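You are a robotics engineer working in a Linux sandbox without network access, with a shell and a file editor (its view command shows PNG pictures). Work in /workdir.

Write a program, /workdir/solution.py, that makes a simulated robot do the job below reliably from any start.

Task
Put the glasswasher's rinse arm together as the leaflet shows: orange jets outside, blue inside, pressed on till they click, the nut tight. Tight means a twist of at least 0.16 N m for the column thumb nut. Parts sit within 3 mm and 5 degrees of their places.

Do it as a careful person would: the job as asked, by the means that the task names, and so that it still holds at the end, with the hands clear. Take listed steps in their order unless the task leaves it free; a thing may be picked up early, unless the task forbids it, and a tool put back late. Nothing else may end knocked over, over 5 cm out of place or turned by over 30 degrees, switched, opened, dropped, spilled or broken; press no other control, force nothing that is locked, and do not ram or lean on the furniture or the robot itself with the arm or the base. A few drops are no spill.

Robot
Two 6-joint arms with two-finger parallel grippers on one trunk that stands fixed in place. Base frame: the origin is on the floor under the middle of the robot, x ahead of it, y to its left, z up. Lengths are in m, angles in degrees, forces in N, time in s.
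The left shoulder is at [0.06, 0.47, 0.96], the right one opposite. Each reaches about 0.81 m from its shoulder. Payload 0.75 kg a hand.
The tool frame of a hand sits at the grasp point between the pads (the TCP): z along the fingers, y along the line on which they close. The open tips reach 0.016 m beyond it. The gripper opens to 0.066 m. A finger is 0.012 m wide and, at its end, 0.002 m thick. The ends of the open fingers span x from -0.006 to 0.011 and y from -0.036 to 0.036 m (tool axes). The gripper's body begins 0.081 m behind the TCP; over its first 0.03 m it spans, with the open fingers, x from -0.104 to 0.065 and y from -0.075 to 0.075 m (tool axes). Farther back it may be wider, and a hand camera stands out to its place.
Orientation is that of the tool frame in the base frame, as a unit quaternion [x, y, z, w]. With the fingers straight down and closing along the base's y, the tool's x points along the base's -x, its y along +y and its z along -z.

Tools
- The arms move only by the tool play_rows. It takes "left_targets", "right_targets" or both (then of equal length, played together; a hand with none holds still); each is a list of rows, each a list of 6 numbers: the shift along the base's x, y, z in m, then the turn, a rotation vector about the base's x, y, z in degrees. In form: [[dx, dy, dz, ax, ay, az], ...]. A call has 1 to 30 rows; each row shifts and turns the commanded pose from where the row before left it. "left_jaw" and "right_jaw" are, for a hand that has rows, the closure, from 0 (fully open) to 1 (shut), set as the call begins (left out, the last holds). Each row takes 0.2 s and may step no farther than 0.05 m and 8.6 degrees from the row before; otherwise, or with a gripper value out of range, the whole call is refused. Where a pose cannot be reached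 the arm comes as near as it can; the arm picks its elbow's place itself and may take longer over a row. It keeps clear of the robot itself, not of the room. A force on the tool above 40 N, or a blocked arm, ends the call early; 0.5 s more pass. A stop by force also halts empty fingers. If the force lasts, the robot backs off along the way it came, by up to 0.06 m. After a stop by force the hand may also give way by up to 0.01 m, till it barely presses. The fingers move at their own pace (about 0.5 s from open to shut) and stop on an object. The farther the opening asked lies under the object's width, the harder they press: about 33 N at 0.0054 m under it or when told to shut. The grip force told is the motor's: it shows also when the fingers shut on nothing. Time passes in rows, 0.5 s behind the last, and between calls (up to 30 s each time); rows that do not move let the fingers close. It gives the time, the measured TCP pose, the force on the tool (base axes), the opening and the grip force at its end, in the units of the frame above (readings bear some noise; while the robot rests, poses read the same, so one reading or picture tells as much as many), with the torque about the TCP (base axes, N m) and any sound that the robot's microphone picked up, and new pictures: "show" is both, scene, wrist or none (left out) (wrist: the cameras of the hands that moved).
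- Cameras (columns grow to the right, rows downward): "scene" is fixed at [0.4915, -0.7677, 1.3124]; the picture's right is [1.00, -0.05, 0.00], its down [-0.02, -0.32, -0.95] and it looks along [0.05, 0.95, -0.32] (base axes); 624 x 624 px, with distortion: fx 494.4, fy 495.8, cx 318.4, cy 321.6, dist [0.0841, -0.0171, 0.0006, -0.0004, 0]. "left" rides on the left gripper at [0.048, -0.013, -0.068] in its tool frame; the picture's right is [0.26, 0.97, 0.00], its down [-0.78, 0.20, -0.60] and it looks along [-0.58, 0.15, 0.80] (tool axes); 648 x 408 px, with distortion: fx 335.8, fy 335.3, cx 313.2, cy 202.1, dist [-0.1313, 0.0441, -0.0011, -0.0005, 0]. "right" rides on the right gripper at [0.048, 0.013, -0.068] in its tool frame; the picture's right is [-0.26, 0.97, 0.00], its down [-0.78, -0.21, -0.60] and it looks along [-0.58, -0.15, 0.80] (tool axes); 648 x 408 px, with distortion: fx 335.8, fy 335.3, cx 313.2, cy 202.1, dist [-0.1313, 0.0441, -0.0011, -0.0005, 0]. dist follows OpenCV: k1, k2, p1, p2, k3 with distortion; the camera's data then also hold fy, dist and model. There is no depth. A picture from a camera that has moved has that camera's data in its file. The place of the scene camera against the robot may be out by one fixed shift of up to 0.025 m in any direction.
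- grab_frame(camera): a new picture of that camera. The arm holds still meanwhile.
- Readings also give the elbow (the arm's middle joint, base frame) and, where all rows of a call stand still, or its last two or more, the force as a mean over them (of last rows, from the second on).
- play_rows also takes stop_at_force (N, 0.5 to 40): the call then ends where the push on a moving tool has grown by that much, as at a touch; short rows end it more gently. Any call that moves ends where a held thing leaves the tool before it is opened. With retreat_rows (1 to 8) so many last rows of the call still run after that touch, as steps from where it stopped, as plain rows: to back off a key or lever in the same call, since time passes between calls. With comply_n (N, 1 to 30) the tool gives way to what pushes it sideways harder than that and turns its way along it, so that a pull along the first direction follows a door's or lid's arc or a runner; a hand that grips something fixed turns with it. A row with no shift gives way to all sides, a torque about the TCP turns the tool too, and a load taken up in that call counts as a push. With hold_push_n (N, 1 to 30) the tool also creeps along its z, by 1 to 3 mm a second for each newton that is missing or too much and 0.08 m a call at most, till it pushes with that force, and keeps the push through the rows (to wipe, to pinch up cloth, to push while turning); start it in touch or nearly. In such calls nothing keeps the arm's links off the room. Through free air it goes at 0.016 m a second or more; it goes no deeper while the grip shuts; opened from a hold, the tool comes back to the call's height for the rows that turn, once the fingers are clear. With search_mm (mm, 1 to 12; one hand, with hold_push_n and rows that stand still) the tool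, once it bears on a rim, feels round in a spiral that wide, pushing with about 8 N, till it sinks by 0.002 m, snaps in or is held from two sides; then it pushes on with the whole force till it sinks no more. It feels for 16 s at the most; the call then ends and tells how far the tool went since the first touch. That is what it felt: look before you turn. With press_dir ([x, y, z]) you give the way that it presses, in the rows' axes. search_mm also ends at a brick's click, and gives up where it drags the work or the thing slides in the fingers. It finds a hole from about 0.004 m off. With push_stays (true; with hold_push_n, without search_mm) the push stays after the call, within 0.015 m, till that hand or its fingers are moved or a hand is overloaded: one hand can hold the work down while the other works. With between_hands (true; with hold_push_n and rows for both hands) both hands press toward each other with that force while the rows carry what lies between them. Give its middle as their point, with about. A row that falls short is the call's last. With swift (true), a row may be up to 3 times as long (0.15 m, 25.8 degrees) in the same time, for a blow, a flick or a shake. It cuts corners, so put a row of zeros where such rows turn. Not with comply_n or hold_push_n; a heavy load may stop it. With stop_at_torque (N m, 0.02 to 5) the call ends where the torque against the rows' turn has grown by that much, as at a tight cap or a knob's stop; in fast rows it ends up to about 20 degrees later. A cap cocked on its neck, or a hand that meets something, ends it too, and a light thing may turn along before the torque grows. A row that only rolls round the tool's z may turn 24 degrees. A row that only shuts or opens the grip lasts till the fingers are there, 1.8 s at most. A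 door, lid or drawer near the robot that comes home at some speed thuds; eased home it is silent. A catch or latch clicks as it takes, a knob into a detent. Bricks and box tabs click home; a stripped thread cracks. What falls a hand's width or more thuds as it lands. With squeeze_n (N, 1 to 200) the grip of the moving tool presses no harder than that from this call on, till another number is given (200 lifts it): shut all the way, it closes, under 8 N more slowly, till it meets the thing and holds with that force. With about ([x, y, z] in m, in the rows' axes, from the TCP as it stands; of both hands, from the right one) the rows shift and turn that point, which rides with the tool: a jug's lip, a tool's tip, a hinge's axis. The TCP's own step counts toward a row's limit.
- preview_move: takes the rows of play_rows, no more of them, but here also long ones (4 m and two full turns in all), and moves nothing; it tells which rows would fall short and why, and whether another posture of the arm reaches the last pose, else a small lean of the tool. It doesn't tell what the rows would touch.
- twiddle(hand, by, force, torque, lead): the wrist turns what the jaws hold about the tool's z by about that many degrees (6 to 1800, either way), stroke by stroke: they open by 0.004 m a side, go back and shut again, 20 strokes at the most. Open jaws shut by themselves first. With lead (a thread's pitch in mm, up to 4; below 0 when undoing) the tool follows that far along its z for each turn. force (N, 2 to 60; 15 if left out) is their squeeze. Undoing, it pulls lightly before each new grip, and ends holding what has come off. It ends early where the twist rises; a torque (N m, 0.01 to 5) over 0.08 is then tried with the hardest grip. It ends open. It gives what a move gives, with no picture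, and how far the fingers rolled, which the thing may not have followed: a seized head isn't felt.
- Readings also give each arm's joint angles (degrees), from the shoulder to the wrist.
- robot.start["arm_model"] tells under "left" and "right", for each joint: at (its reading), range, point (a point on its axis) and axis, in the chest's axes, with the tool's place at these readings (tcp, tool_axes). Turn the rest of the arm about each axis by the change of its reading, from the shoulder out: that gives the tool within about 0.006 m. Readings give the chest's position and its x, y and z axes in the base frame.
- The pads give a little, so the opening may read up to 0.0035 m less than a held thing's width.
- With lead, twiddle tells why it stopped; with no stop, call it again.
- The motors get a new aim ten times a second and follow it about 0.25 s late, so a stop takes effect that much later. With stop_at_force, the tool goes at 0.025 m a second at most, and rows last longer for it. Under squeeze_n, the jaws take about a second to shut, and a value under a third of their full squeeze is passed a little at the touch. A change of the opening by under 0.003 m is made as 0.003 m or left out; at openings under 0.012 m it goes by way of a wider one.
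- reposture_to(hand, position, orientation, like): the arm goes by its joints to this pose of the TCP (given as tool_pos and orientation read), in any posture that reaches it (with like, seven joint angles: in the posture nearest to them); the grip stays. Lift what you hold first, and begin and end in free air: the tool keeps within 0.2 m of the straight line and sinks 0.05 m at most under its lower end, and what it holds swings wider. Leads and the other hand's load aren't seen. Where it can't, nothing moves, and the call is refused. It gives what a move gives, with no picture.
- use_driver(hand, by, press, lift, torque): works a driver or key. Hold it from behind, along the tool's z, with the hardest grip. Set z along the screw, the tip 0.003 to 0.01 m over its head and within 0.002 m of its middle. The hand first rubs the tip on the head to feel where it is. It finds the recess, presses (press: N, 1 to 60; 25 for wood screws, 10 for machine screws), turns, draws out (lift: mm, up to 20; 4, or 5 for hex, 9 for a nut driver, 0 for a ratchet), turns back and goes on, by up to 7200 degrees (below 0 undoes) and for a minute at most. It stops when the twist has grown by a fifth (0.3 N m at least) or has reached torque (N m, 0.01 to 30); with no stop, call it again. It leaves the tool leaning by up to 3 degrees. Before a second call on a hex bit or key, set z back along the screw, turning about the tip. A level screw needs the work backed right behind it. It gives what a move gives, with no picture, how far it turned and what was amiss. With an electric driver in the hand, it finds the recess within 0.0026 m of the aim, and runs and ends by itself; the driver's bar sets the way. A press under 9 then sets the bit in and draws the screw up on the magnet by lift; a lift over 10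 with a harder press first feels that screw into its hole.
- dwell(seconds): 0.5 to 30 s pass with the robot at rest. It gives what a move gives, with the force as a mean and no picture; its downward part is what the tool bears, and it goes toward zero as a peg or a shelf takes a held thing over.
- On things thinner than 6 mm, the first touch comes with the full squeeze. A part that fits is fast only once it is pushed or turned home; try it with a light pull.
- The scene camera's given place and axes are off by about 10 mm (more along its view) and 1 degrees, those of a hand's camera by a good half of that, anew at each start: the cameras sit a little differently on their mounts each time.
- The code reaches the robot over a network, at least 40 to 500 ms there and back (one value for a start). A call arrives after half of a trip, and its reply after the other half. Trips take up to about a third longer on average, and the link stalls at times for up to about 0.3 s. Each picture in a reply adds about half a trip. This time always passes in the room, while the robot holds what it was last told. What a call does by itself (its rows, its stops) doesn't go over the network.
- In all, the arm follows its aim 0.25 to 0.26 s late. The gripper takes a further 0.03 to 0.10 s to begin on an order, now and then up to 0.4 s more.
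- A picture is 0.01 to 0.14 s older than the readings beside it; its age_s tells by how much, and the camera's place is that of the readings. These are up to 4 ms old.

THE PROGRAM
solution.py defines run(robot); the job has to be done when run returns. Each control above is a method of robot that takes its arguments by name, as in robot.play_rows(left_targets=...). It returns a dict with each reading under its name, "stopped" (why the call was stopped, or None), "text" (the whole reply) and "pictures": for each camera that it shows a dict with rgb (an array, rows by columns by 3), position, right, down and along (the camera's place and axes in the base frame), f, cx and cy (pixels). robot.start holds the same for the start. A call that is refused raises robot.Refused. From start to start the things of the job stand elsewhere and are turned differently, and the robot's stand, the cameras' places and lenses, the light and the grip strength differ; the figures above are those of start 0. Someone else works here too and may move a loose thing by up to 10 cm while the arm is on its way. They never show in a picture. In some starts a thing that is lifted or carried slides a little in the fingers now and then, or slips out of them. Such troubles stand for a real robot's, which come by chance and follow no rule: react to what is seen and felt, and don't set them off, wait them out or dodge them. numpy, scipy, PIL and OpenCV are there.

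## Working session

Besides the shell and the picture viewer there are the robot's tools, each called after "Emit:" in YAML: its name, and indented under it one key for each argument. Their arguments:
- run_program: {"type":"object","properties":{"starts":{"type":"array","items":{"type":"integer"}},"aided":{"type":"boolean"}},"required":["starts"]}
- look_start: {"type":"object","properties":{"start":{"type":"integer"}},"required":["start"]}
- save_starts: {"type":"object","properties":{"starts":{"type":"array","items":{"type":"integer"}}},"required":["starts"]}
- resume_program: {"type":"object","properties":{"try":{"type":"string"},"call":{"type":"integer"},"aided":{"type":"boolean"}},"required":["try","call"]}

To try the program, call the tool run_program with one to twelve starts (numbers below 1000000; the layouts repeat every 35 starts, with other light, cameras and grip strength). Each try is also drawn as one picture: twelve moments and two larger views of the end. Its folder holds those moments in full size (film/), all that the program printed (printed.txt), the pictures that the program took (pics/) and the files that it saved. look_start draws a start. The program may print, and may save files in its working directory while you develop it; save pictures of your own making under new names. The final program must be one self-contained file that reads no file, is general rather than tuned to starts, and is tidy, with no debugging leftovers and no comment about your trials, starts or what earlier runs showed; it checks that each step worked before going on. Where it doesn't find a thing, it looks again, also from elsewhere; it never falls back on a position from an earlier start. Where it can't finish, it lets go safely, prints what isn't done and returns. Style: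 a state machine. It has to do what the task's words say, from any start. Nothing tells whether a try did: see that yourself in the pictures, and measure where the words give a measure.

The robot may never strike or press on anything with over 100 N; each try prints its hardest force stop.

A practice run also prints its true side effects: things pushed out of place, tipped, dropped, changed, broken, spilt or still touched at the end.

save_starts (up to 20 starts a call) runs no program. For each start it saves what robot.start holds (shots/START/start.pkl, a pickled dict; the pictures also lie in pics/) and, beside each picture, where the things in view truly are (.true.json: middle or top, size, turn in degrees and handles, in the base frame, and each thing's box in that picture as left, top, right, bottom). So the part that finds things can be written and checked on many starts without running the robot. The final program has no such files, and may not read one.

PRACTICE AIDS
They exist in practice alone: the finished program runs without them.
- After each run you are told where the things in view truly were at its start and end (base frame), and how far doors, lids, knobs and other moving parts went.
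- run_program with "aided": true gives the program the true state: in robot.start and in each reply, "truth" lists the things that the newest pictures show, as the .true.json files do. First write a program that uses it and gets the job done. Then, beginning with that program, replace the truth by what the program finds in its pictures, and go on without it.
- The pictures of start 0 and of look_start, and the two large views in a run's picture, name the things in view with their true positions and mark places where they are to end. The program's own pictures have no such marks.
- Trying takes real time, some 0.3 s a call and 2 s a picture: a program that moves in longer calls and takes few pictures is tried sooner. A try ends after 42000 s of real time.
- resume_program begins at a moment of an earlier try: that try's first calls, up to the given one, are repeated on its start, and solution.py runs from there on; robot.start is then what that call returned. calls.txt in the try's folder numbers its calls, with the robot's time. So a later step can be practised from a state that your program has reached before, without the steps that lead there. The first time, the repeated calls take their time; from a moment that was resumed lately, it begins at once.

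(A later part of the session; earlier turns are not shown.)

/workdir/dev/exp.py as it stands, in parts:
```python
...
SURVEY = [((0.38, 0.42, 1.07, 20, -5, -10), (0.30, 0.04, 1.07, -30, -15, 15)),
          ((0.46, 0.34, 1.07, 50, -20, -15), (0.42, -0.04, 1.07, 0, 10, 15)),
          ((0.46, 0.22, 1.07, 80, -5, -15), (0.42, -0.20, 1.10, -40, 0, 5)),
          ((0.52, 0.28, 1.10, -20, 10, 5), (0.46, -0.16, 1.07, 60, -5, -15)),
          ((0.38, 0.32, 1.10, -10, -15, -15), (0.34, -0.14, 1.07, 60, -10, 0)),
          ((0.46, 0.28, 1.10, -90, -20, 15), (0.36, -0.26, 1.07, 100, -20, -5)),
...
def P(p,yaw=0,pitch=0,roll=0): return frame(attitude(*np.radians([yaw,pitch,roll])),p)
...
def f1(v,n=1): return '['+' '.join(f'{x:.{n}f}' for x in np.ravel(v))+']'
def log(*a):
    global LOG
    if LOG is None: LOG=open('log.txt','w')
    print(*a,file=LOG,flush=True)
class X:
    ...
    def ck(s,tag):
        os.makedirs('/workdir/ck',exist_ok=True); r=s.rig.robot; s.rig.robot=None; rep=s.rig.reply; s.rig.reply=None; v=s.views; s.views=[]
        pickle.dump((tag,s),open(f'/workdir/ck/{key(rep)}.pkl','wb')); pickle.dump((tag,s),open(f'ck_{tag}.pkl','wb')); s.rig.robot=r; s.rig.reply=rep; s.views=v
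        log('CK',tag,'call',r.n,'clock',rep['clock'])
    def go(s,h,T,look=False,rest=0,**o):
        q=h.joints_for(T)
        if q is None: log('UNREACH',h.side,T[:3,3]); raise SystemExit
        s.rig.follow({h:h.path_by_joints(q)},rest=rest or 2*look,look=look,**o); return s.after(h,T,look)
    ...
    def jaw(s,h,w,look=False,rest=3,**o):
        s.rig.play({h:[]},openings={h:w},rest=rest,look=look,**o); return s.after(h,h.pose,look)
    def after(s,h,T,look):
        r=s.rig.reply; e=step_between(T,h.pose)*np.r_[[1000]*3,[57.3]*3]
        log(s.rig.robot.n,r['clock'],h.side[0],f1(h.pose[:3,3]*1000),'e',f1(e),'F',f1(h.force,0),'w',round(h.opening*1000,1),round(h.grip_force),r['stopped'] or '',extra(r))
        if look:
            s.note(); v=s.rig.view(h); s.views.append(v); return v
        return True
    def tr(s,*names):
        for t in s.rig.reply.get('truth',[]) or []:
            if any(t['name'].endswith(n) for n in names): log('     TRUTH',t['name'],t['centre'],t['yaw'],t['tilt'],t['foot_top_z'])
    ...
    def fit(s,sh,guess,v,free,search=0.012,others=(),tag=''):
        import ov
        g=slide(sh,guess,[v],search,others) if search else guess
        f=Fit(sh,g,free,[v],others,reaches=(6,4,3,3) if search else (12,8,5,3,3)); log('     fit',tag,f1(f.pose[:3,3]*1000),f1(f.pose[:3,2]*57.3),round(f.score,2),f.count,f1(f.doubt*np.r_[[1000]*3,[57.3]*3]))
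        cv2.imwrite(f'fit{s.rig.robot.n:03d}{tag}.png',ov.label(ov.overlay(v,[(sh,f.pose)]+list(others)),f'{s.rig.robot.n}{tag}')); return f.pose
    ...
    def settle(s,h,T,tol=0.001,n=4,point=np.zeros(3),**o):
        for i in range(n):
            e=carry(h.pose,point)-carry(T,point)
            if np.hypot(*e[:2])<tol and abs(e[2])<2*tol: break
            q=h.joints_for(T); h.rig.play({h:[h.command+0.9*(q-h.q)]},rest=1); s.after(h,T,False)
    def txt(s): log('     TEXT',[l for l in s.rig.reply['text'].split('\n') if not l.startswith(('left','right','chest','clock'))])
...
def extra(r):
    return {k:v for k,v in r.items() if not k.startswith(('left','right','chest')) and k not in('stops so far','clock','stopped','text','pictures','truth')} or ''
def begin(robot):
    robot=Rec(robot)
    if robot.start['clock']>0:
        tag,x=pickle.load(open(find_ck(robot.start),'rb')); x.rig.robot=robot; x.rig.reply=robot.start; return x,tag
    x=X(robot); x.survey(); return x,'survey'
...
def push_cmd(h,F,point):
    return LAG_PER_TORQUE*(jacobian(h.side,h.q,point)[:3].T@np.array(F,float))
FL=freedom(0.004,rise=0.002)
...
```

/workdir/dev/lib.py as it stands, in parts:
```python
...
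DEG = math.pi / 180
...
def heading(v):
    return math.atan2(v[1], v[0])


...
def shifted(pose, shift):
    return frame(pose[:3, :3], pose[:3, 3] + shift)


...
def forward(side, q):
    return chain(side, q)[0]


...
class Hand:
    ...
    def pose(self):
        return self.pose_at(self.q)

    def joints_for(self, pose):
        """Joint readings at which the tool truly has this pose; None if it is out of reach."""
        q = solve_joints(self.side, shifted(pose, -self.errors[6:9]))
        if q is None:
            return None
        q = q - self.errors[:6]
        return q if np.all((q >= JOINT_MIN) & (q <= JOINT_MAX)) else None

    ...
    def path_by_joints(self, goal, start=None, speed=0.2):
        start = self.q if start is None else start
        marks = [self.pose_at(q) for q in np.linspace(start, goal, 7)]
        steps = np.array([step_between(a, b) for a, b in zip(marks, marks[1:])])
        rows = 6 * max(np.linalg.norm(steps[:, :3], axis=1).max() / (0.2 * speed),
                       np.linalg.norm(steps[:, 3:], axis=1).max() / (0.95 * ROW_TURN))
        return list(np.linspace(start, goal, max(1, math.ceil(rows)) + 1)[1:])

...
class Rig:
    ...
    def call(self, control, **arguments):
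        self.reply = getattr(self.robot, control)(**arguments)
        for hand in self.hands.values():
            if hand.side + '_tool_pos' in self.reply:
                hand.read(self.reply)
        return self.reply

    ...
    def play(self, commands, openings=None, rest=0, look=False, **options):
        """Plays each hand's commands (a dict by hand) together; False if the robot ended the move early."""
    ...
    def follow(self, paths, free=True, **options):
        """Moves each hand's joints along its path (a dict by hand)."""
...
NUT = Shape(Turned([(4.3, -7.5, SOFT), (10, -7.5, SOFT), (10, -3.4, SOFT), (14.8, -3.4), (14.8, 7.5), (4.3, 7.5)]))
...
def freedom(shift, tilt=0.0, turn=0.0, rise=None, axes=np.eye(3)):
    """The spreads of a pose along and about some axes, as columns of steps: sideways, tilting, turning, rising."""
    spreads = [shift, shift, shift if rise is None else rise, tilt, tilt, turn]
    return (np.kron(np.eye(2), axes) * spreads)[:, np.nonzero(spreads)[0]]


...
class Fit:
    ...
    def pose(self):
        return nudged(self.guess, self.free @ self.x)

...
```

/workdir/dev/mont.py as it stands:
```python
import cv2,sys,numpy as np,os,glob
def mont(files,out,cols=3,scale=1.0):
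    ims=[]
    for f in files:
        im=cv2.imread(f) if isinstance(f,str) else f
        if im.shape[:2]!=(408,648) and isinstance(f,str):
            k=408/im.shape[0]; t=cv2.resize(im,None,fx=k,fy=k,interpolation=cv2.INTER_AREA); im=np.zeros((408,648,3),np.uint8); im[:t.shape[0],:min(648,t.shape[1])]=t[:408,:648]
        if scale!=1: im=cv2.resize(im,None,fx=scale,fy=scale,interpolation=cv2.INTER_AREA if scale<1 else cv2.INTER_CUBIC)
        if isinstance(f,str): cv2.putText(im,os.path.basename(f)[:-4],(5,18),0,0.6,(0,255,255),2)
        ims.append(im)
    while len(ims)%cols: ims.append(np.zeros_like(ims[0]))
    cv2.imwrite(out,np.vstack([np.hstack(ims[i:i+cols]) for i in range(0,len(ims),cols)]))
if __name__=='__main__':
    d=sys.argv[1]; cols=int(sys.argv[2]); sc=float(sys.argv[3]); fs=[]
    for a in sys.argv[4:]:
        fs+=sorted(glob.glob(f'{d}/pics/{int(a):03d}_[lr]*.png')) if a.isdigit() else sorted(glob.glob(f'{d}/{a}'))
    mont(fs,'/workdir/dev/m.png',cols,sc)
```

```bash
cd /workdir; for s in 3 38 73 108 143 178; do echo == $s; grep TRY runs/014_start$s/log.txt | tr '\n' ' '; sed -n '/^F 9/,$p' runs/014_start$s/log.txt | grep -v 'TRUTH\|^F' | awk '{print}' | sed 's/.*\] e //' | cut -c1-130 | head -9; done
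```

```text
== 3
TRY (0, 0) 0.94 [0.0 0.1 0.0 -0.1 0.1 0.3] F [-0 -1 12] w 14.6 32  
[-0.1 0.1 -0.0 -0.1 0.2 0.3] F [3 -2 17] w 14.6 33  
[-0.1 0.2 -0.2 0.1 -0.0 0.3] F [10 -2 26] w 14.6 33  
[-0.3 0.3 -0.4 0.1 -0.0 0.3] F [12 -3 28] w 14.6 32  
[-0.7 0.4 -0.6 0.1 0.1 0.5] F [10 -2 31] w 14.6 33  
[-1.4 0.8 -1.5 0.3 0.2 0.3] F [9 -2 32] w 14.6 33  
[-1.6 0.9 -2.7 0.4 0.3 0.3] F [7 -3 37] w 14.6 33  
[-2.1 1.3 -4.1 0.6 0.4 0.1] F [1 0 2] w 14.6 33 stopped in row 3 (left hand): the force on the tool passed its limit at 40 N (the 
[-1.5 0.5 -3.1 0.5 -0.1 -0.3] F [-8 2 -2] w 14.6 33  
== 38
TRY (0, 0) 0.949 TRY (1.5, 0) 0.949 TRY (-1.5, 0) 0.949 TRY (0, 1.5) 0.94 [-0.0 -0.2 2.0 -0.5 -0.5 -0.3] F [10 -4 20] w 0.0 25  
[-0.3 -0.2 2.0 -0.4 -0.5 -0.1] F [9 -3 20] w 0.0 26  
[-0.3 -0.1 1.9 -0.4 -0.6 -0.1] F [7 -3 25] w 0.0 26  
[-0.4 0.3 1.8 -0.4 -0.5 -0.1] F [2 -2 28] w 0.0 26  
[-0.6 0.2 1.9 -0.3 -0.5 -0.1] F [2 -1 31] w 0.0 26  
[-0.7 0.3 1.8 -0.3 -0.4 -0.1] F [5 -2 36] w 0.0 25  
[-0.9 0.4 1.7 -0.3 -0.4 -0.1] F [-0 -1 36] w 0.0 26  
[-1.2 -0.7 2.7 -0.3 -0.5 -0.2] F [5 -1 3] w 0.0 0 stopped in row 2 (left hand): the force on the tool passed its limit at 44 N (th
[-0.7 0.5 3.0 -0.4 -0.4 0.0] F [-13 5 -4] w 0.0 0  
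== 73
TRY (0, 0) 0.941 [-0.0 -0.0 -0.1 -0.2 0.0 0.1] F [5 -1 16] w 14.7 24  
[-0.2 0.1 -1.0 -0.1 0.0 0.2] F [4 -1 19] w 14.7 24  {'heard': 'snap'}
[-0.3 0.1 -0.9 -0.4 0.5 0.7] F [-1 0 1] w 14.7 24  
[0.0 0.0 0.0 0.0 0.0 0.0] F [3 -2 1] w 29.7 0  
[-0.8 -0.4 -3.7 -0.1 0.5 -0.1] F [4 -1 -6] w 29.7 0  
== 108
TRY (0, 0) 0.941 [0.5 0.4 1.7 -0.1 -0.3 0.3] F [3 -1 22] w 0.0 22  {'heard': 'snap'}
[0.7 0.3 1.8 -0.1 -0.4 0.3] F [5 -2 10] w 0.0 23  
[0.0 0.0 0.0 0.0 0.0 0.0] F [-7 2 -3] w 30.0 0  
[0.9 -0.4 -4.4 0.2 0.4 0.0] F [2 -1 -6] w 30.0 0  
== 143
TRY (0, 0) 0.941 [0.2 0.0 -0.1 -0.1 -0.0 -0.0] F [-5 -1 14] w 14.7 34  
[0.3 0.0 -0.2 -0.2 0.0 0.1] F [2 1 18] w 14.7 33  
[0.2 -0.0 -1.1 -0.1 0.0 0.0] F [2 -0 21] w 14.7 33  {'heard': 'snap'}
[0.2 -0.2 -0.9 -0.2 0.0 0.0] F [5 -0 1] w 14.7 32  
[0.0 0.0 0.0 0.0 0.0 0.0] F [1 1 0] w 29.6 0  
[0.8 0.1 -2.8 0.1 0.2 0.1] F [1 0 -7] w 29.6 0  
== 178
TRY (0, 0) 0.941 [0.5 -0.3 1.6 -0.3 -0.4 0.1] F [1 -0 20] w 0.0 24  {'heard': 'snap'}
[0.4 -0.4 1.9 -0.2 -0.3 0.1] F [-9 4 2] w 0.0 23  
[0.0 0.0 0.0 0.0 0.0 0.0] F [-4 0 -1] w 29.9 0  
[-0.7 0.6 -4.8 0.1 0.5 0.5] F [4 -0 -6] w 29.9 0  
```

```bash
cd /workdir; for s in 3 38; do echo == $s; grep -B3 heard runs/014_start$s/log.txt | grep -v TRUTH| cut -c1-140; done; python3 dev/mont.py runs/014_start38 4 0.8 'fit*.png'
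```

```text
== 3
20 63.2 l [536.5 293.0 957.0] e [-1.0 -0.0 0.4 0.1 0.1 0.1] F [-11 2 0] w 14.6 34  
21 64.2 l [538.0 292.9 956.7] e [0.5 -0.1 0.1 0.1 -0.1 0.2] F [-11 2 -1] w 14.6 33  
22 65.4 l [538.7 293.3 952.3] e [1.3 0.3 1.8 0.1 -0.4 -0.1] F [1 0 3] w 14.6 34  
23 66.6 l [537.4 293.9 947.0] e [-0.0 0.9 4.5 0.2 0.1 -0.1] F [3 -2 14] w 14.6 33  {'heard': 'snap'}
== 38
42 86.0 l [535.3 293.6 957.9] e [0.2 0.8 0.9 0.4 -0.3 -0.4] F [-11 2 1] w 14.5 33  
43 86.9 l [536.3 293.7 957.9] e [1.1 1.0 0.9 -0.0 -0.1 0.3] F [-6 1 2] w 14.5 33  
44 88.1 l [534.0 293.1 949.6] e [-1.2 0.3 -1.4 0.1 0.1 0.1] F [-2 0 2] w 14.5 33  
45 89.3 l [534.1 293.3 947.0] e [-1.1 0.6 4.0 0.2 0.5 0.2] F [-2 0 11] w 14.5 34  {'heard': 'snap'}
```

View /workdir/dev/m.png

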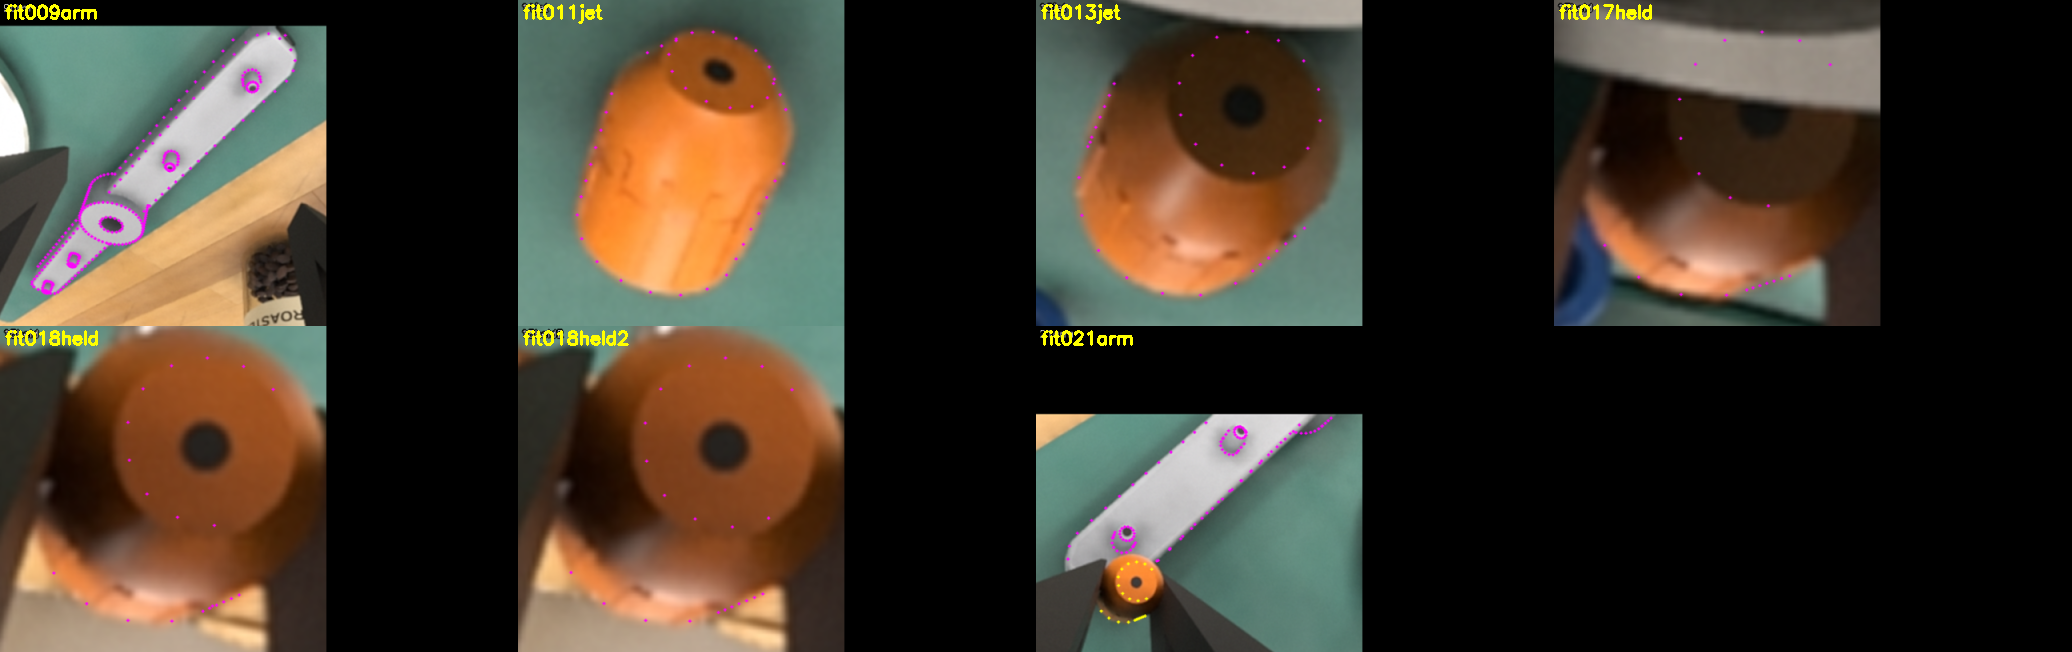

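```bash
cd /workdir
cp runs/012_start11/ck_pretw.pkl ck/11_176.2.pkl
cat > solution.py <<'EOF'
import sys; sys.path.insert(0,'/workdir/dev')
from exp import *
def run(robot):
    x,tag=begin(robot); rig=x.rig; L,R=x.L,x.R; robot=rig.robot; C=x.C
    N=x.fit(NUT,shifted(C,[0,0,0.1035]),x.views[-1] if x.views else x.jaw(L,0.045,look=True),FL,tag='nut')
    def roll(to,step=20,**o):
        c=L.command.copy(); n=max(1,math.ceil(abs(to*DEG-c[5])/(step*DEG))); cs=[np.r_[c[:5],a] for a in np.linspace(c[5],to*DEG,n+1)[1:]]
        c0=c.copy(); ok=rig.play({L:cs},**o)
        return ok
    def rep(tag):
        r=rig.reply; x.after(L,L.pose,'pictures' in r and bool(r['pictures'])); log('   ',tag,'q6',round(math.degrees(L.q[5]),1),'M',r['left_moment'],'tau6',round(L.torques[5],3)); x.tr('nut','column','collar')
    for k in range(11):
        x.jaw(L,0.042,rest=2); roll(-160,rest=1,look=True); rep('back')
        N=x.fit(NUT,N,x.views[-1],freedom(0.001,rise=0.003),0,tag='nut')
        q=L.q.copy(); yaw=math.degrees(heading(-L.pose[:3,0])); G=P(N[:3,3]+[0,0,0.008],yaw,0); x.settle(L,G,0.0008)
        x.jaw(L,0,rest=5,squeeze_n=15); c0=L.command.copy()
        rig.play({L:[c0+push_cmd(L,[0,0,-5],np.zeros(3))]},rest=1); rep('grip')
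        ok=roll(160,step=12,rest=1,look=True,stop_at_torque=0.2); rep('turned'); x.txt()
        if not ok: break
        L.command[:5]=L.command[:5]; d=c0-L.command; d[5]=0; rig.play({L:[L.command+d]})
    for i in range(8):
        roll(math.degrees(L.command[5])+1,rest=2,look=True); rep('more')
    x.jaw(L,0.042,look=True); rep('open')
EOF
```

```text
(no output)
```

Emit:
resume_program:
  try: "runs/012_start11"
  call: 96
  aided: true

```text
start 11: the program ran to its end; ended at 372 s after 90 calls; force stops 1, the hardest at 40 N; side effects: rinse nut is still touched; picture: runs/015_start11/film.png
truly, at the start (base frame, m): rinse column middle [0.388, 0.108, 0.96], turned -2.0 degrees; bearing ring middle [0.4, 0.265, 0.918], turned -90.0 degrees; rinse arm middle [0.555, 0.311, 0.927], turned -94.0 degrees; thrust collar middle [0.364, 0.35, 0.917], turned 124.0 degrees; rinse jet middle [0.497, -0.026, 0.92], turned 174.0 degrees; rinse jet middle [0.45, 0.303, 0.92], turned -56.0 degrees; rinse jet middle [0.48, -0.186, 0.908], turned -90.0 degrees; rinse jet middle [0.398, 0.394, 0.92], turned -160.0 degrees; column thumb nut middle [0.374, -0.045, 0.919], turned 31.0 degrees; rinse parts board middle [0.47, 0.14, 0.909], turned -90.0 degrees; roasted bean jar middle [0.71, 0.2, 0.95], turned -90.0 degrees; cup of grounds middle [0.67, 0.33, 0.933], turned -90.0 degrees
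truly, at the end (base frame, m): rinse column middle [0.381, 0.09, 0.96], turned -10.0 degrees; bearing ring middle [0.381, 0.089, 0.954], turned -114.0 degrees; rinse arm middle [0.381, 0.089, 0.973], turned -61.0 degrees; thrust collar middle [0.381, 0.09, 0.991], turned 110.0 degrees; rinse jet middle [0.496, -0.027, 0.92], turned -160.0 degrees; rinse jet middle [0.48, -0.186, 0.908], turned -90.0 degrees; column thumb nut middle [0.381, 0.09, 1.004], turned 48.0 degrees; rinse parts board middle [0.47, 0.14, 0.909], turned -90.0 degrees; roasted bean jar middle [0.71, 0.2, 0.95], turned -90.0 degrees; cup of grounds middle [0.67, 0.33, 0.933], turned -90.0 degrees; bench brush middle [0.55, 0.52, 0.907], turned -82.0 degrees
truly, parts that move: grinder crank turns from 0 (shut) to 360 (open) degrees: -0 at the start, -0 to -0 on the way, -0 at the end; print key slides from 0 (shut) to 3 (open) mm: -0 at the start, -0 to -0 on the way, -0 at the end
```

```bash
cd /workdir; grep -v 'stops so\|TEXT \[\]' runs/015_start11/log.txt | sed 's/     TRUTH \(rinse\|column\|thrust\|bearing\)/ @/; s/ \[0.9[0-9]*, [01].[0-9]*\]$//; s/^    \(back\|grip\|turned\|more\|open\)/ @\1/; s/ e \[0.0 0.0 0.0 0.0 0.0 0.0\]//; s/@ collar.*/@/' | awk '/^ @/{printf "%s",$0; next}{printf "\n%s",$0}' | grep 'turned\|more\|open\|fit\|TEXT\|stopped' | cut -c1-290
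```

```text
     fit nut [391.0 111.4 1012.9] [0.0 0.0 57.3] 0.69 70 [0.2 0.2 0.5 0.0 0.0 0.0]
     fit nut [391.7 110.1 1010.8] [0.0 0.0 57.3] 0.65 70 [0.2 0.2 0.6 0.0 0.0 0.0]
10 195.8 l [390.9 111.1 1015.7] F [-5 5 2] w 28.8 16   @turned q6 159.8 M [-0.1, -0.39, 0.07] tau6 -0.066 @ column [0.388, 0.108, 0.96] -2.0 0 @ @ thumb nut [0.388, 0.108, 1.011] 85.0 0 [1.003, 1.018]
     fit nut [392.0 110.0 1010.6] [0.0 0.0 57.3] 0.72 71 [0.2 0.2 0.3 0.0 0.0 0.0]
19 215.4 l [392.3 110.4 1016.5] F [3 -3 5] w 29.0 16   @turned q6 159.7 M [0.22, 0.24, 0.04] tau6 -0.049 @ column [0.388, 0.108, 0.96] -2.0 0 @ @ thumb nut [0.388, 0.108, 1.009] 127.0 0 [1.002, 1.017]
     fit nut [392.2 109.8 1010.0] [0.0 0.0 57.3] 0.72 71 [0.2 0.2 0.4 0.0 0.0 0.0]
25 231.7 l [393.1 110.1 1017.0] F [-6 7 0] w 28.4 13   @turned q6 159.6 M [-0.06, -0.2, 0.05] tau6 -0.047 @ column [0.388, 0.108, 0.96] -2.0 0 @ @ thumb nut [0.388, 0.108, 1.008] 168.0 0 [1.001, 1.016]
     fit nut [392.5 109.7 1009.0] [0.0 0.0 57.3] 0.72 71 [0.2 0.2 0.4 0.0 0.0 0.0]
31 248.0 l [392.6 110.2 1016.8] F [3 -4 6] w 29.2 13   @turned q6 159.8 M [0.34, 0.14, 0.03] tau6 -0.04 @ column [0.388, 0.108, 0.96] -2.0 0 @ @ thumb nut [0.388, 0.108, 1.007] -151.0 0 [1.0, 1.015]
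     fit nut [392.4 109.5 1008.0] [0.0 0.0 57.3] 0.69 71 [0.2 0.2 0.5 0.0 0.0 0.0]
41 268.6 l [392.9 110.3 1013.7] F [-6 6 1] w 28.4 16   @turned q6 159.9 M [-0.18, -0.4, 0.06] tau6 -0.054 @ column [0.388, 0.108, 0.96] -2.0 0 @ @ thumb nut [0.388, 0.108, 1.006] -105.0 0
     fit nut [392.6 109.4 1007.1] [0.0 0.0 57.3] 0.71 70 [0.2 0.2 0.4 0.0 0.0 0.0]
51 289.2 l [392.4 110.2 1012.4] F [-8 8 -0] w 28.4 15   @turned q6 159.7 M [-0.05, 0.05, 0.04] tau6 -0.038 @ column [0.388, 0.108, 0.96] -2.0 0 @ @ thumb nut [0.388, 0.108, 1.005] -71.0 0
     fit nut [392.5 109.7 1005.5] [0.0 0.0 57.3] 0.72 70 [0.2 0.2 0.4 0.0 0.0 0.0]
61 310.7 l [388.3 100.0 1014.9] F [12 -18 8] w 17.2 16   @turned q6 159.1 M [0.1, -0.17, 0.21] tau6 -0.206 @ column [0.371, 0.102, 0.965] -19.0 5 @ @ thumb nut [0.369, 0.106, 1.009] 45.0 5 [1.0, 1.018]
     fit nut [392.3 109.7 1005.7] [0.0 0.0 57.3] 0.22 38 [0.3 0.7 1.8 0.0 0.0 0.0]
66 320.1 l [371.7 92.0 1034.8] e [-20.6 -17.7 21.1 -2.2 -0.9 -2.8] F [-6 -1 0] w 41.2 0 stopped in row 2 (left hand): the force on the tool passed its limit at 40 N (the readings are from after the stop); the commanded pose is now the measured one {'stopped in row 2 (left hand)': 'the forc
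71 333.6 l [369.9 89.4 1027.2] F [13 -15 11] w 0.0 26   @turned q6 159.3 M [0.33, 0.07, 0.02] tau6 -0.009 @ column [0.373, 0.086, 0.96] -7.0 0 @ @ thumb nut [0.373, 0.086, 1.004] 57.0 0
     fit nut [391.7 109.4 1005.0] [0.0 0.0 57.3] 0.11 18 [0.5 0.9 2.1 0.0 0.0 0.0]
81 358.6 l [412.5 116.1 996.8] F [-8 10 -3] w 0.0 2 stopped in row 25 (left hand): the torque grew by the amount asked; the commanded pose is now the measured one {'stopped in row 25 (left hand)': 'the torque grew by the amount asked; the commanded pose is now the measured one'} @turned q6
82 360.0 l [412.5 116.1 997.0] F [-3 7 -2] w 0.0 2   @more q6 122.3 M [0.03, 0.17, 0.08] tau6 -0.058 @ column [0.381, 0.09, 0.96] -10.0 0 @ @ thumb nut [0.381, 0.09, 1.004] 49.0 0
83 361.4 l [413.0 115.3 996.8] F [5 -4 5] w 0.0 2   @more q6 123.7 M [0.26, 0.22, 0.07] tau6 -0.034 @ column [0.381, 0.09, 0.96] -10.0 0 @ @ thumb nut [0.381, 0.09, 1.004] 49.0 0
84 362.8 l [413.0 115.4 996.9] F [-6 10 -6] w 0.0 2   @more q6 124.1 M [-0.22, -0.16, 0.05] tau6 -0.077 @ column [0.381, 0.09, 0.96] -10.0 0 @ @ thumb nut [0.381, 0.09, 1.004] 49.0 0
85 364.1 l [413.1 115.5 997.0] F [-5 8 -4] w 0.0 2   @more q6 125.2 M [-0.27, -0.1, 0.0] tau6 -0.023 @ column [0.381, 0.09, 0.96] -10.0 0 @ @ thumb nut [0.381, 0.09, 1.004] 49.0 0
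86 365.5 l [413.1 115.6 997.1] F [-5 9 -2] w 0.0 2   @more q6 126.4 M [-0.27, -0.18, -0.03] tau6 -0.002 @ column [0.381, 0.09, 0.96] -10.0 0 @ @ thumb nut [0.381, 0.09, 1.004] 49.0 0
87 366.9 l [413.1 115.7 997.2] F [-6 8 -4] w 0.0 2   @more q6 127.7 M [-0.27, -0.18, 0.0] tau6 -0.032 @ column [0.381, 0.09, 0.96] -10.0 0 @ @ thumb nut [0.381, 0.09, 1.004] 49.0 0
88 368.3 l [413.0 115.6 997.2] F [2 -1 1] w 0.0 2   @more q6 128.4 M [0.24, 0.07, 0.11] tau6 -0.092 @ column [0.381, 0.09, 0.96] -10.0 0 @ @ thumb nut [0.381, 0.09, 1.004] 49.0 0
89 369.6 l [412.9 115.7 997.2] F [-5 8 -3] w 0.0 2   @more q6 129.5 M [-0.28, -0.15, 0.0] tau6 -0.028 @ column [0.381, 0.09, 0.96] -10.0 0 @ @ thumb nut [0.381, 0.09, 1.004] 49.0 0
90 371.6 l [414.4 117.6 997.9] F [2 -1 2] w 42.2 0   @open q6 129.7 M [0.26, 0.17, 0.04] tau6 -0.011 @ column [0.381, 0.09, 0.96] -10.0 0 @ @ thumb nut [0.381, 0.09, 1.004] 48.0 0
```

```bash
cd /workdir
cat > solution.py <<'EOF'
import sys; sys.path.insert(0,'/workdir/dev')
from exp import *
def run(robot):
    x,tag=begin(robot); rig=x.rig; L,R=x.L,x.R; robot=rig.robot; C=x.C
    def roll(to,step=20,**o):
        c=L.command.copy(); n=max(1,math.ceil(abs(to*DEG-c[5])/(step*DEG))); cs=[np.r_[c[:5],a] for a in np.linspace(c[5],to*DEG,n+1)[1:]]
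        return rig.play({L:cs},**o)
    def rep(tag):
        r=rig.reply; x.after(L,L.pose,'pictures' in r and bool(r['pictures'])); log('   ',tag,'q6',round(math.degrees(L.q[5]),1),'cmd',round(math.degrees(L.command[5]),1),'tau6',round(L.torques[5],3)); x.tr('nut','column')
    def grip(N,sq,push):
        x.jaw(L,0.042,rest=2); roll(-160,step=22,rest=1,look=True); rep('back')
        N=x.fit(NUT,N,x.views[-1],freedom(0.001,rise=0.003),0,tag='nut')
        yaw=math.degrees(heading(-L.pose[:3,0])); G=P(N[:3,3]+[0,0,0.005],yaw,0); x.settle(L,G,0.001)
        x.jaw(L,0,rest=5,squeeze_n=sq); c0=L.command.copy()
        rig.play({L:[c0+push_cmd(L,[0,0,-push],np.zeros(3))]},rest=1); rep('grip'); return N,c0
    if tag=='pretw':
        N=x.fit(NUT,shifted(C,[0,0,0.1035]),x.jaw(L,0.045,look=True),FL,tag='nut')
        for k in range(6):
            N,c0=grip(N,15,4); roll(160,step=22,rest=1,look=True); rep('turned'); d=c0-L.command; d[5]=0; rig.play({L:[L.command+d]})
        x.N=N; x.ck('six')
    N,c0=grip(x.N,200,10); n=0
    for i in range(110):
        roll(math.degrees(L.command[5])+(6 if n==0 else 1.5),rest=2,look=n>0); rep('more')
        if L.torques[5]<-0.12 or n: n+=1
        if n>22 or L.torques[5]<-0.55 or L.opening<0.026 or L.command[5]>160*DEG: break
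    x.jaw(L,0.042,look=True); rep('open')
EOF
```

```text
(no output)
```

Emit:
resume_program:
  try: "runs/012_start11"
  call: 96
  aided: true

```text
start 11: the program ran to its end; ended at 363 s after 116 calls; force stops 0; side effects: none; picture: runs/016_start11/film.png
truly, at the start (base frame, m): rinse column middle [0.388, 0.108, 0.96], turned -2.0 degrees; bearing ring middle [0.4, 0.265, 0.918], turned -90.0 degrees; rinse arm middle [0.555, 0.311, 0.927], turned -94.0 degrees; thrust collar middle [0.364, 0.35, 0.917], turned 124.0 degrees; rinse jet middle [0.497, -0.026, 0.92], turned 174.0 degrees; rinse jet middle [0.45, 0.303, 0.92], turned -56.0 degrees; rinse jet middle [0.48, -0.186, 0.908], turned -90.0 degrees; rinse jet middle [0.398, 0.394, 0.92], turned -160.0 degrees; column thumb nut middle [0.374, -0.045, 0.919], turned 31.0 degrees; rinse parts board middle [0.47, 0.14, 0.909], turned -90.0 degrees; roasted bean jar middle [0.71, 0.2, 0.95], turned -90.0 degrees; cup of grounds middle [0.67, 0.33, 0.933], turned -90.0 degrees
truly, at the end (base frame, m): rinse column middle [0.388, 0.108, 0.96], turned -2.0 degrees; rinse arm middle [0.388, 0.108, 0.973], turned -55.0 degrees; thrust collar middle [0.389, 0.108, 0.991], turned 109.0 degrees; rinse jet middle [0.495, -0.027, 0.92], turned -160.0 degrees; rinse jet middle [0.48, -0.186, 0.908], turned -90.0 degrees; column thumb nut middle [0.388, 0.108, 1.004], turned 46.0 degrees; rinse parts board middle [0.47, 0.14, 0.909], turned -90.0 degrees; roasted bean jar middle [0.71, 0.2, 0.95], turned -90.0 degrees; cup of grounds middle [0.67, 0.33, 0.933], turned -90.0 degrees; bench brush middle [0.55, 0.52, 0.907], turned -82.0 degrees
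```

```bash
cd /workdir; sed -n '/CK six/,$p' runs/016_start11/log.txt | grep -v 'stops so\|TEXT \[\]'  | sed 's/     TRUTH \(rinse\|column\|thrust\|bearing\)/ @/; s/ \[0.9[0-9]*, [01].[0-9]*\]$//; s/^    \(back\|grip\|turned\|more\|open\)/ @\1/; s/ e \[0.0 0.0 0.0 0.0 0.0 0.0\]//; s/@ collar.*/@/' | awk '/^ @/{printf "%s",$0; next}{printf "\n%s",$0}' | cut -c1-200 | awk 'NR<12||NR%4==0||NR>42'; grep turned runs/016_start11/log.txt; grep 'fit nut' runs/016_start11/log.txt
```

```text
CK six call 50 clock 272.3
51 273.6 l [392.2 109.7 1009.6] F [-4 2 -2] w 42.0 0  
52 277.5 l [392.4 109.7 1010.5] F [1 -1 2] w 42.0 0   @back q6 -159.5 cmd -160.0 tau6 0.024 @ column [0.388, 0.108, 0.96] -2.0 0 @ thumb nut [0.388, 0.108, 1.005] -62.0 0
     fit nut [392.2 109.7 1005.4] [0.0 0.0 57.3] 0.68 71 [0.2 0.2 0.4 0.0 0.0 0.0]
53 279.5 l [392.1 109.5 1010.5] F [-8 7 0] w 28.2 33  
54 280.6 l [392.3 109.5 1010.4] F [4 -4 17] w 28.2 33   @grip q6 -159.8 cmd -160.0 tau6 -0.025 @ column [0.388, 0.108, 0.96] -2.0 0 @ thumb nut [0.388, 0.108, 1.005] -61.0 0
55 281.8 l [392.2 109.4 1010.3] F [2 -2 18] w 28.0 33   @more q6 -154.1 cmd -154.0 tau6 -0.019 @ column [0.388, 0.108, 0.96] -2.0 0 @ thumb nut [0.388, 0.108, 1.005] -66.0 0
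56 283.1 l [392.1 109.4 1010.2] F [1 -0 14] w 28.0 33   @more q6 -148.3 cmd -148.0 tau6 -0.052 @ column [0.388, 0.108, 0.96] -2.0 0 @ thumb nut [0.388, 0.108, 1.005] -72.0 0
57 284.4 l [392.0 109.4 1010.2] F [-4 3 11] w 28.0 33   @more q6 -142.4 cmd -142.0 tau6 -0.052 @ column [0.388, 0.108, 0.96] -2.0 0 @ thumb nut [0.388, 0.108, 1.005] -78.0 0
58 285.7 l [391.9 109.3 1010.1] F [0 -1 15] w 28.0 33   @more q6 -136.4 cmd -136.0 tau6 -0.031 @ column [0.388, 0.108, 0.96] -2.0 0 @ thumb nut [0.388, 0.108, 1.005] -84.0 0
59 286.9 l [391.7 109.2 1010.0] F [-3 4 12] w 28.0 33   @more q6 -130.2 cmd -130.0 tau6 -0.044 @ column [0.388, 0.108, 0.96] -2.0 0 @ thumb nut [0.388, 0.108, 1.005] -90.0 0
63 292.0 l [391.4 109.4 1009.7] F [7 -7 20] w 28.2 33   @more q6 -106.6 cmd -106.0 tau6 0.003 @ column [0.388, 0.108, 0.96] -2.0 0 @ thumb nut [0.388, 0.108, 1.005] -113.0 0
67 297.1 l [391.1 109.9 1009.5] F [-6 8 11] w 28.2 33   @more q6 -82.2 cmd -82.0 tau6 -0.053 @ column [0.388, 0.108, 0.96] -2.0 0 @ thumb nut [0.388, 0.108, 1.005] -137.0 0
71 302.2 l [391.1 110.4 1009.5] F [-9 8 10] w 28.0 32   @more q6 -58.5 cmd -58.0 tau6 -0.012 @ column [0.388, 0.108, 0.96] -2.0 0 @ thumb nut [0.388, 0.108, 1.005] -160.0 0
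75 307.3 l [391.3 110.7 1009.5] F [3 -3 18] w 28.0 33   @more q6 -34.6 cmd -34.0 tau6 -0.047 @ column [0.388, 0.108, 0.96] -2.0 0 @ thumb nut [0.388, 0.108, 1.005] 176.0 0
79 312.4 l [391.5 111.1 1009.4] F [-2 2 15] w 28.0 32   @more q6 -10.6 cmd -10.0 tau6 -0.055 @ column [0.388, 0.108, 0.96] -2.0 0 @ thumb nut [0.388, 0.108, 1.005] 153.0 0
83 317.5 l [391.8 111.3 1009.0] F [-0 1 15] w 28.0 33   @more q6 13.5 cmd 14.0 tau6 -0.048 @ column [0.388, 0.108, 0.96] -2.0 0 @ thumb nut [0.388, 0.108, 1.004] 129.0 0
87 322.6 l [392.4 111.2 1009.0] F [6 -6 19] w 28.0 33   @more q6 37.4 cmd 38.0 tau6 -0.1 @ column [0.388, 0.108, 0.96] -2.0 0 @ thumb nut [0.388, 0.108, 1.004] 105.0 0
90 326.4 l [392.7 111.1 1008.8] F [5 -6 18] w 28.0 34   @more q6 55.4 cmd 56.0 tau6 -0.049 @ column [0.388, 0.108, 0.96] -2.0 0 @ thumb nut [0.388, 0.108, 1.004] 87.0 0
91 327.7 l [392.8 111.0 1008.8] F [-7 7 9] w 28.0 33   @more q6 61.5 cmd 62.0 tau6 -0.045 @ column [0.388, 0.108, 0.96] -2.0 0 @ thumb nut [0.388, 0.108, 1.004] 81.0 0
92 328.9 l [392.9 110.9 1008.8] F [6 -6 20] w 28.0 33   @more q6 67.3 cmd 68.0 tau6 -0.059 @ column [0.388, 0.108, 0.96] -2.0 0 @ thumb nut [0.388, 0.108, 1.004] 76.0 0
93 330.2 l [392.9 110.9 1008.8] F [-6 6 9] w 28.0 33   @more q6 73.0 cmd 74.0 tau6 -0.157 @ column [0.388, 0.108, 0.96] -2.0 0 @ thumb nut [0.388, 0.108, 1.004] 70.0 0
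94 331.5 l [393.2 111.0 1008.7] F [7 -7 20] w 28.0 33   @more q6 74.4 cmd 75.5 tau6 -0.117 @ column [0.388, 0.108, 0.96] -2.0 0 @ thumb nut [0.388, 0.108, 1.004] 69.0 0
95 332.9 l [393.2 111.0 1008.7] F [2 -2 16] w 28.0 33   @more q6 76.0 cmd 77.0 tau6 -0.156 @ column [0.388, 0.108, 0.96] -2.0 0 @ thumb nut [0.388, 0.108, 1.004] 68.0 0
96 334.2 l [393.3 110.9 1008.6] F [-4 6 10] w 28.0 33   @more q6 77.2 cmd 78.5 tau6 -0.181 @ column [0.388, 0.108, 0.96] -2.0 0 @ thumb nut [0.388, 0.108, 1.004] 66.0 0
97 335.6 l [393.3 110.9 1008.6] F [-0 0 12] w 28.0 33   @more q6 78.9 cmd 80.0 tau6 -0.195 @ column [0.388, 0.108, 0.96] -2.0 0 @ thumb nut [0.388, 0.108, 1.004] 65.0 0
98 337.0 l [393.3 110.8 1008.4] F [6 -8 19] w 28.0 33   @more q6 80.0 cmd 81.5 tau6 -0.167 @ column [0.388, 0.108, 0.96] -2.0 0 @ thumb nut [0.388, 0.108, 1.004] 64.0 0
99 338.4 l [393.3 110.8 1008.4] F [-6 6 10] w 28.0 32   @more q6 81.5 cmd 83.0 tau6 -0.21 @ column [0.388, 0.108, 0.96] -2.0 0 @ thumb nut [0.388, 0.108, 1.004] 63.0 0
100 339.7 l [393.3 110.8 1008.2] F [7 -7 19] w 28.0 33   @more q6 82.9 cmd 84.5 tau6 -0.196 @ column [0.388, 0.108, 0.96] -2.0 0 @ thumb nut [0.388, 0.108, 1.004] 62.0 0
101 341.1 l [393.2 110.9 1008.2] F [2 -2 16] w 28.0 33   @more q6 84.4 cmd 86.0 tau6 -0.217 @ column [0.388, 0.108, 0.96] -2.0 0 @ thumb nut [0.388, 0.108, 1.004] 61.0 0
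102 342.5 l [393.3 110.9 1008.2] F [-5 6 10] w 28.0 33   @more q6 85.6 cmd 87.5 tau6 -0.241 @ column [0.388, 0.108, 0.96] -2.0 0 @ thumb nut [0.388, 0.108, 1.004] 60.0 0
103 343.9 l [393.2 110.7 1008.2] F [8 -7 20] w 28.0 33   @more q6 87.4 cmd 89.0 tau6 -0.312 @ column [0.388, 0.108, 0.96] -2.0 0 @ thumb nut [0.388, 0.108, 1.004] 59.0 0
104 345.2 l [393.1 110.7 1008.1] F [-6 7 9] w 28.0 33   @more q6 88.5 cmd 90.5 tau6 -0.27 @ column [0.388, 0.108, 0.96] -2.0 0 @ thumb nut [0.388, 0.108, 1.004] 58.0 0
105 346.6 l [393.2 110.5 1008.0] F [6 -8 19] w 28.0 33   @more q6 90.3 cmd 92.0 tau6 -0.33 @ column [0.388, 0.108, 0.96] -2.0 0 @ thumb nut [0.388, 0.108, 1.004] 56.0 0
106 348.0 l [393.3 110.5 1007.9] F [7 -8 18] w 28.0 33   @more q6 91.3 cmd 93.5 tau6 -0.322 @ column [0.388, 0.108, 0.96] -2.0 0 @ thumb nut [0.388, 0.108, 1.004] 56.0 0
107 349.4 l [393.1 110.6 1008.0] F [-7 7 8] w 28.0 33   @more q6 92.7 cmd 95.0 tau6 -0.3 @ column [0.388, 0.108, 0.96] -2.0 0 @ thumb nut [0.388, 0.108, 1.004] 54.0 0
108 350.7 l [393.2 110.6 1007.8] F [8 -8 18] w 28.0 33   @more q6 94.5 cmd 96.5 tau6 -0.321 @ column [0.388, 0.108, 0.96] -2.0 0 @ thumb nut [0.388, 0.108, 1.004] 53.0 0
109 352.2 l [393.1 110.6 1007.8] F [-7 7 8] w 28.0 33   @more q6 95.7 cmd 98.0 tau6 -0.309 @ column [0.388, 0.108, 0.96] -2.0 0 @ thumb nut [0.388, 0.108, 1.004] 52.0 0
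110 353.5 l [393.2 110.6 1007.8] F [-3 2 11] w 28.0 33   @more q6 97.0 cmd 99.5 tau6 -0.33 @ column [0.388, 0.108, 0.96] -2.0 0 @ thumb nut [0.388, 0.108, 1.004] 51.0 0
111 354.9 l [393.2 110.5 1007.6] F [-8 8 7] w 28.0 34   @more q6 99.0 cmd 101.0 tau6 -0.393 @ column [0.388, 0.108, 0.96] -2.0 0 @ thumb nut [0.388, 0.108, 1.004] 49.0 0
112 356.3 l [393.2 110.5 1007.6] F [-6 6 8] w 28.0 33   @more q6 100.1 cmd 102.5 tau6 -0.337 @ column [0.388, 0.108, 0.96] -2.0 0 @ thumb nut [0.388, 0.108, 1.004] 48.0 0
113 357.7 l [393.2 110.5 1007.7] F [5 -6 16] w 28.0 33   @more q6 101.9 cmd 104.0 tau6 -0.361 @ column [0.388, 0.108, 0.96] -2.0 0 @ thumb nut [0.388, 0.108, 1.004] 46.0 0
114 359.1 l [393.1 110.8 1007.3] F [9 -10 17] w 28.0 33   @more q6 102.9 cmd 105.5 tau6 -0.452 @ column [0.388, 0.108, 0.96] -2.0 0 @ thumb nut [0.388, 0.108, 1.004] 46.0 0
115 360.4 l [393.2 110.9 1007.1] F [9 -10 18] w 28.2 32   @more q6 104.1 cmd 107.0 tau6 -0.481 @ column [0.388, 0.108, 0.96] -2.0 0 @ thumb nut [0.388, 0.108, 1.004] 46.0 0
116 362.4 l [393.0 110.8 1007.2] F [-6 7 -5] w 42.2 0  
116 362.4 l [393.0 110.8 1007.2] F [-6 7 -5] w 42.2 0   @open q6 104.0 cmd 103.9 tau6 0.022 @ column [0.388, 0.108, 0.96] -2.0 0 @ thumb nut [0.388, 0.108, 1.004] 46.0 0
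    turned q6 159.5 cmd 160.0 tau6 -0.064
    turned q6 159.5 cmd 160.0 tau6 -0.072
    turned q6 159.5 cmd 160.0 tau6 -0.069
    turned q6 159.8 cmd 160.0 tau6 -0.069
    turned q6 159.5 cmd 160.0 tau6 -0.026
    turned q6 159.6 cmd 160.0 tau6 -0.044
     fit nut [390.9 111.4 1013.0] [0.0 0.0 57.3] 0.7 70 [0.2 0.2 0.4 0.0 0.0 0.0]
     fit nut [391.6 110.2 1011.2] [0.0 0.0 57.3] 0.65 70 [0.2 0.2 0.6 0.0 0.0 0.0]
     fit nut [392.1 109.9 1010.5] [0.0 0.0 57.3] 0.74 70 [0.2 0.2 0.3 0.0 0.0 0.0]
     fit nut [392.2 109.9 1009.4] [0.0 0.0 57.3] 0.7 71 [0.2 0.2 0.3 0.0 0.0 0.0]
     fit nut [392.4 109.8 1008.7] [0.0 0.0 57.3] 0.72 71 [0.2 0.2 0.4 0.0 0.0 0.0]
     fit nut [392.4 109.7 1008.0] [0.0 0.0 57.3] 0.72 71 [0.2 0.2 0.4 0.0 0.0 0.0]
     fit nut [392.4 109.8 1006.8] [0.0 0.0 57.3] 0.75 71 [0.2 0.2 0.3 0.0 0.0 0.0]
     fit nut [392.2 109.7 1005.4] [0.0 0.0 57.3] 0.68 71 [0.2 0.2 0.4 0.0 0.0 0.0]
```

```bash
cd /workdir
cat > solution.py <<'EOF'
import sys; sys.path.insert(0,'/workdir/dev')
from exp import *
def run(robot):
    x=X(Rec(robot)); rig=x.rig; H=[x.L,x.R]; L=x.L
    for pair in SURVEY:
        rig.follow({h:h.path_by_joints(h.joints_for(P(p[:3],*p[3:]))) for h,p in zip(H,pair)},rest=2,look=True)
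    # test of reposture as resync
    T=P([0.3,0.47,1.15],0,10); x.go(L,T,rest=2); log('cmd-q',f1(np.degrees(L.command-L.q),2))
    r=rig.reply; F=forward('left',L.command)
    rig.call('reposture_to',hand='left',position=list(map(float,F[:3,3])),orientation=list(map(float,Rotation.from_matrix(F[:3,:3]).as_quat())),like=r['left_joint angles']); x.after(L,T,False); x.txt(); log('cmd-q',f1(np.degrees(L.command-L.q),2))
    for d in (0.03,-0.03):
        x.go(L,shifted(T,[d,d,d]),rest=2); log('cmd-q',f1(np.degrees(L.command-L.q),2))
EOF
```

```text
(no output)
```

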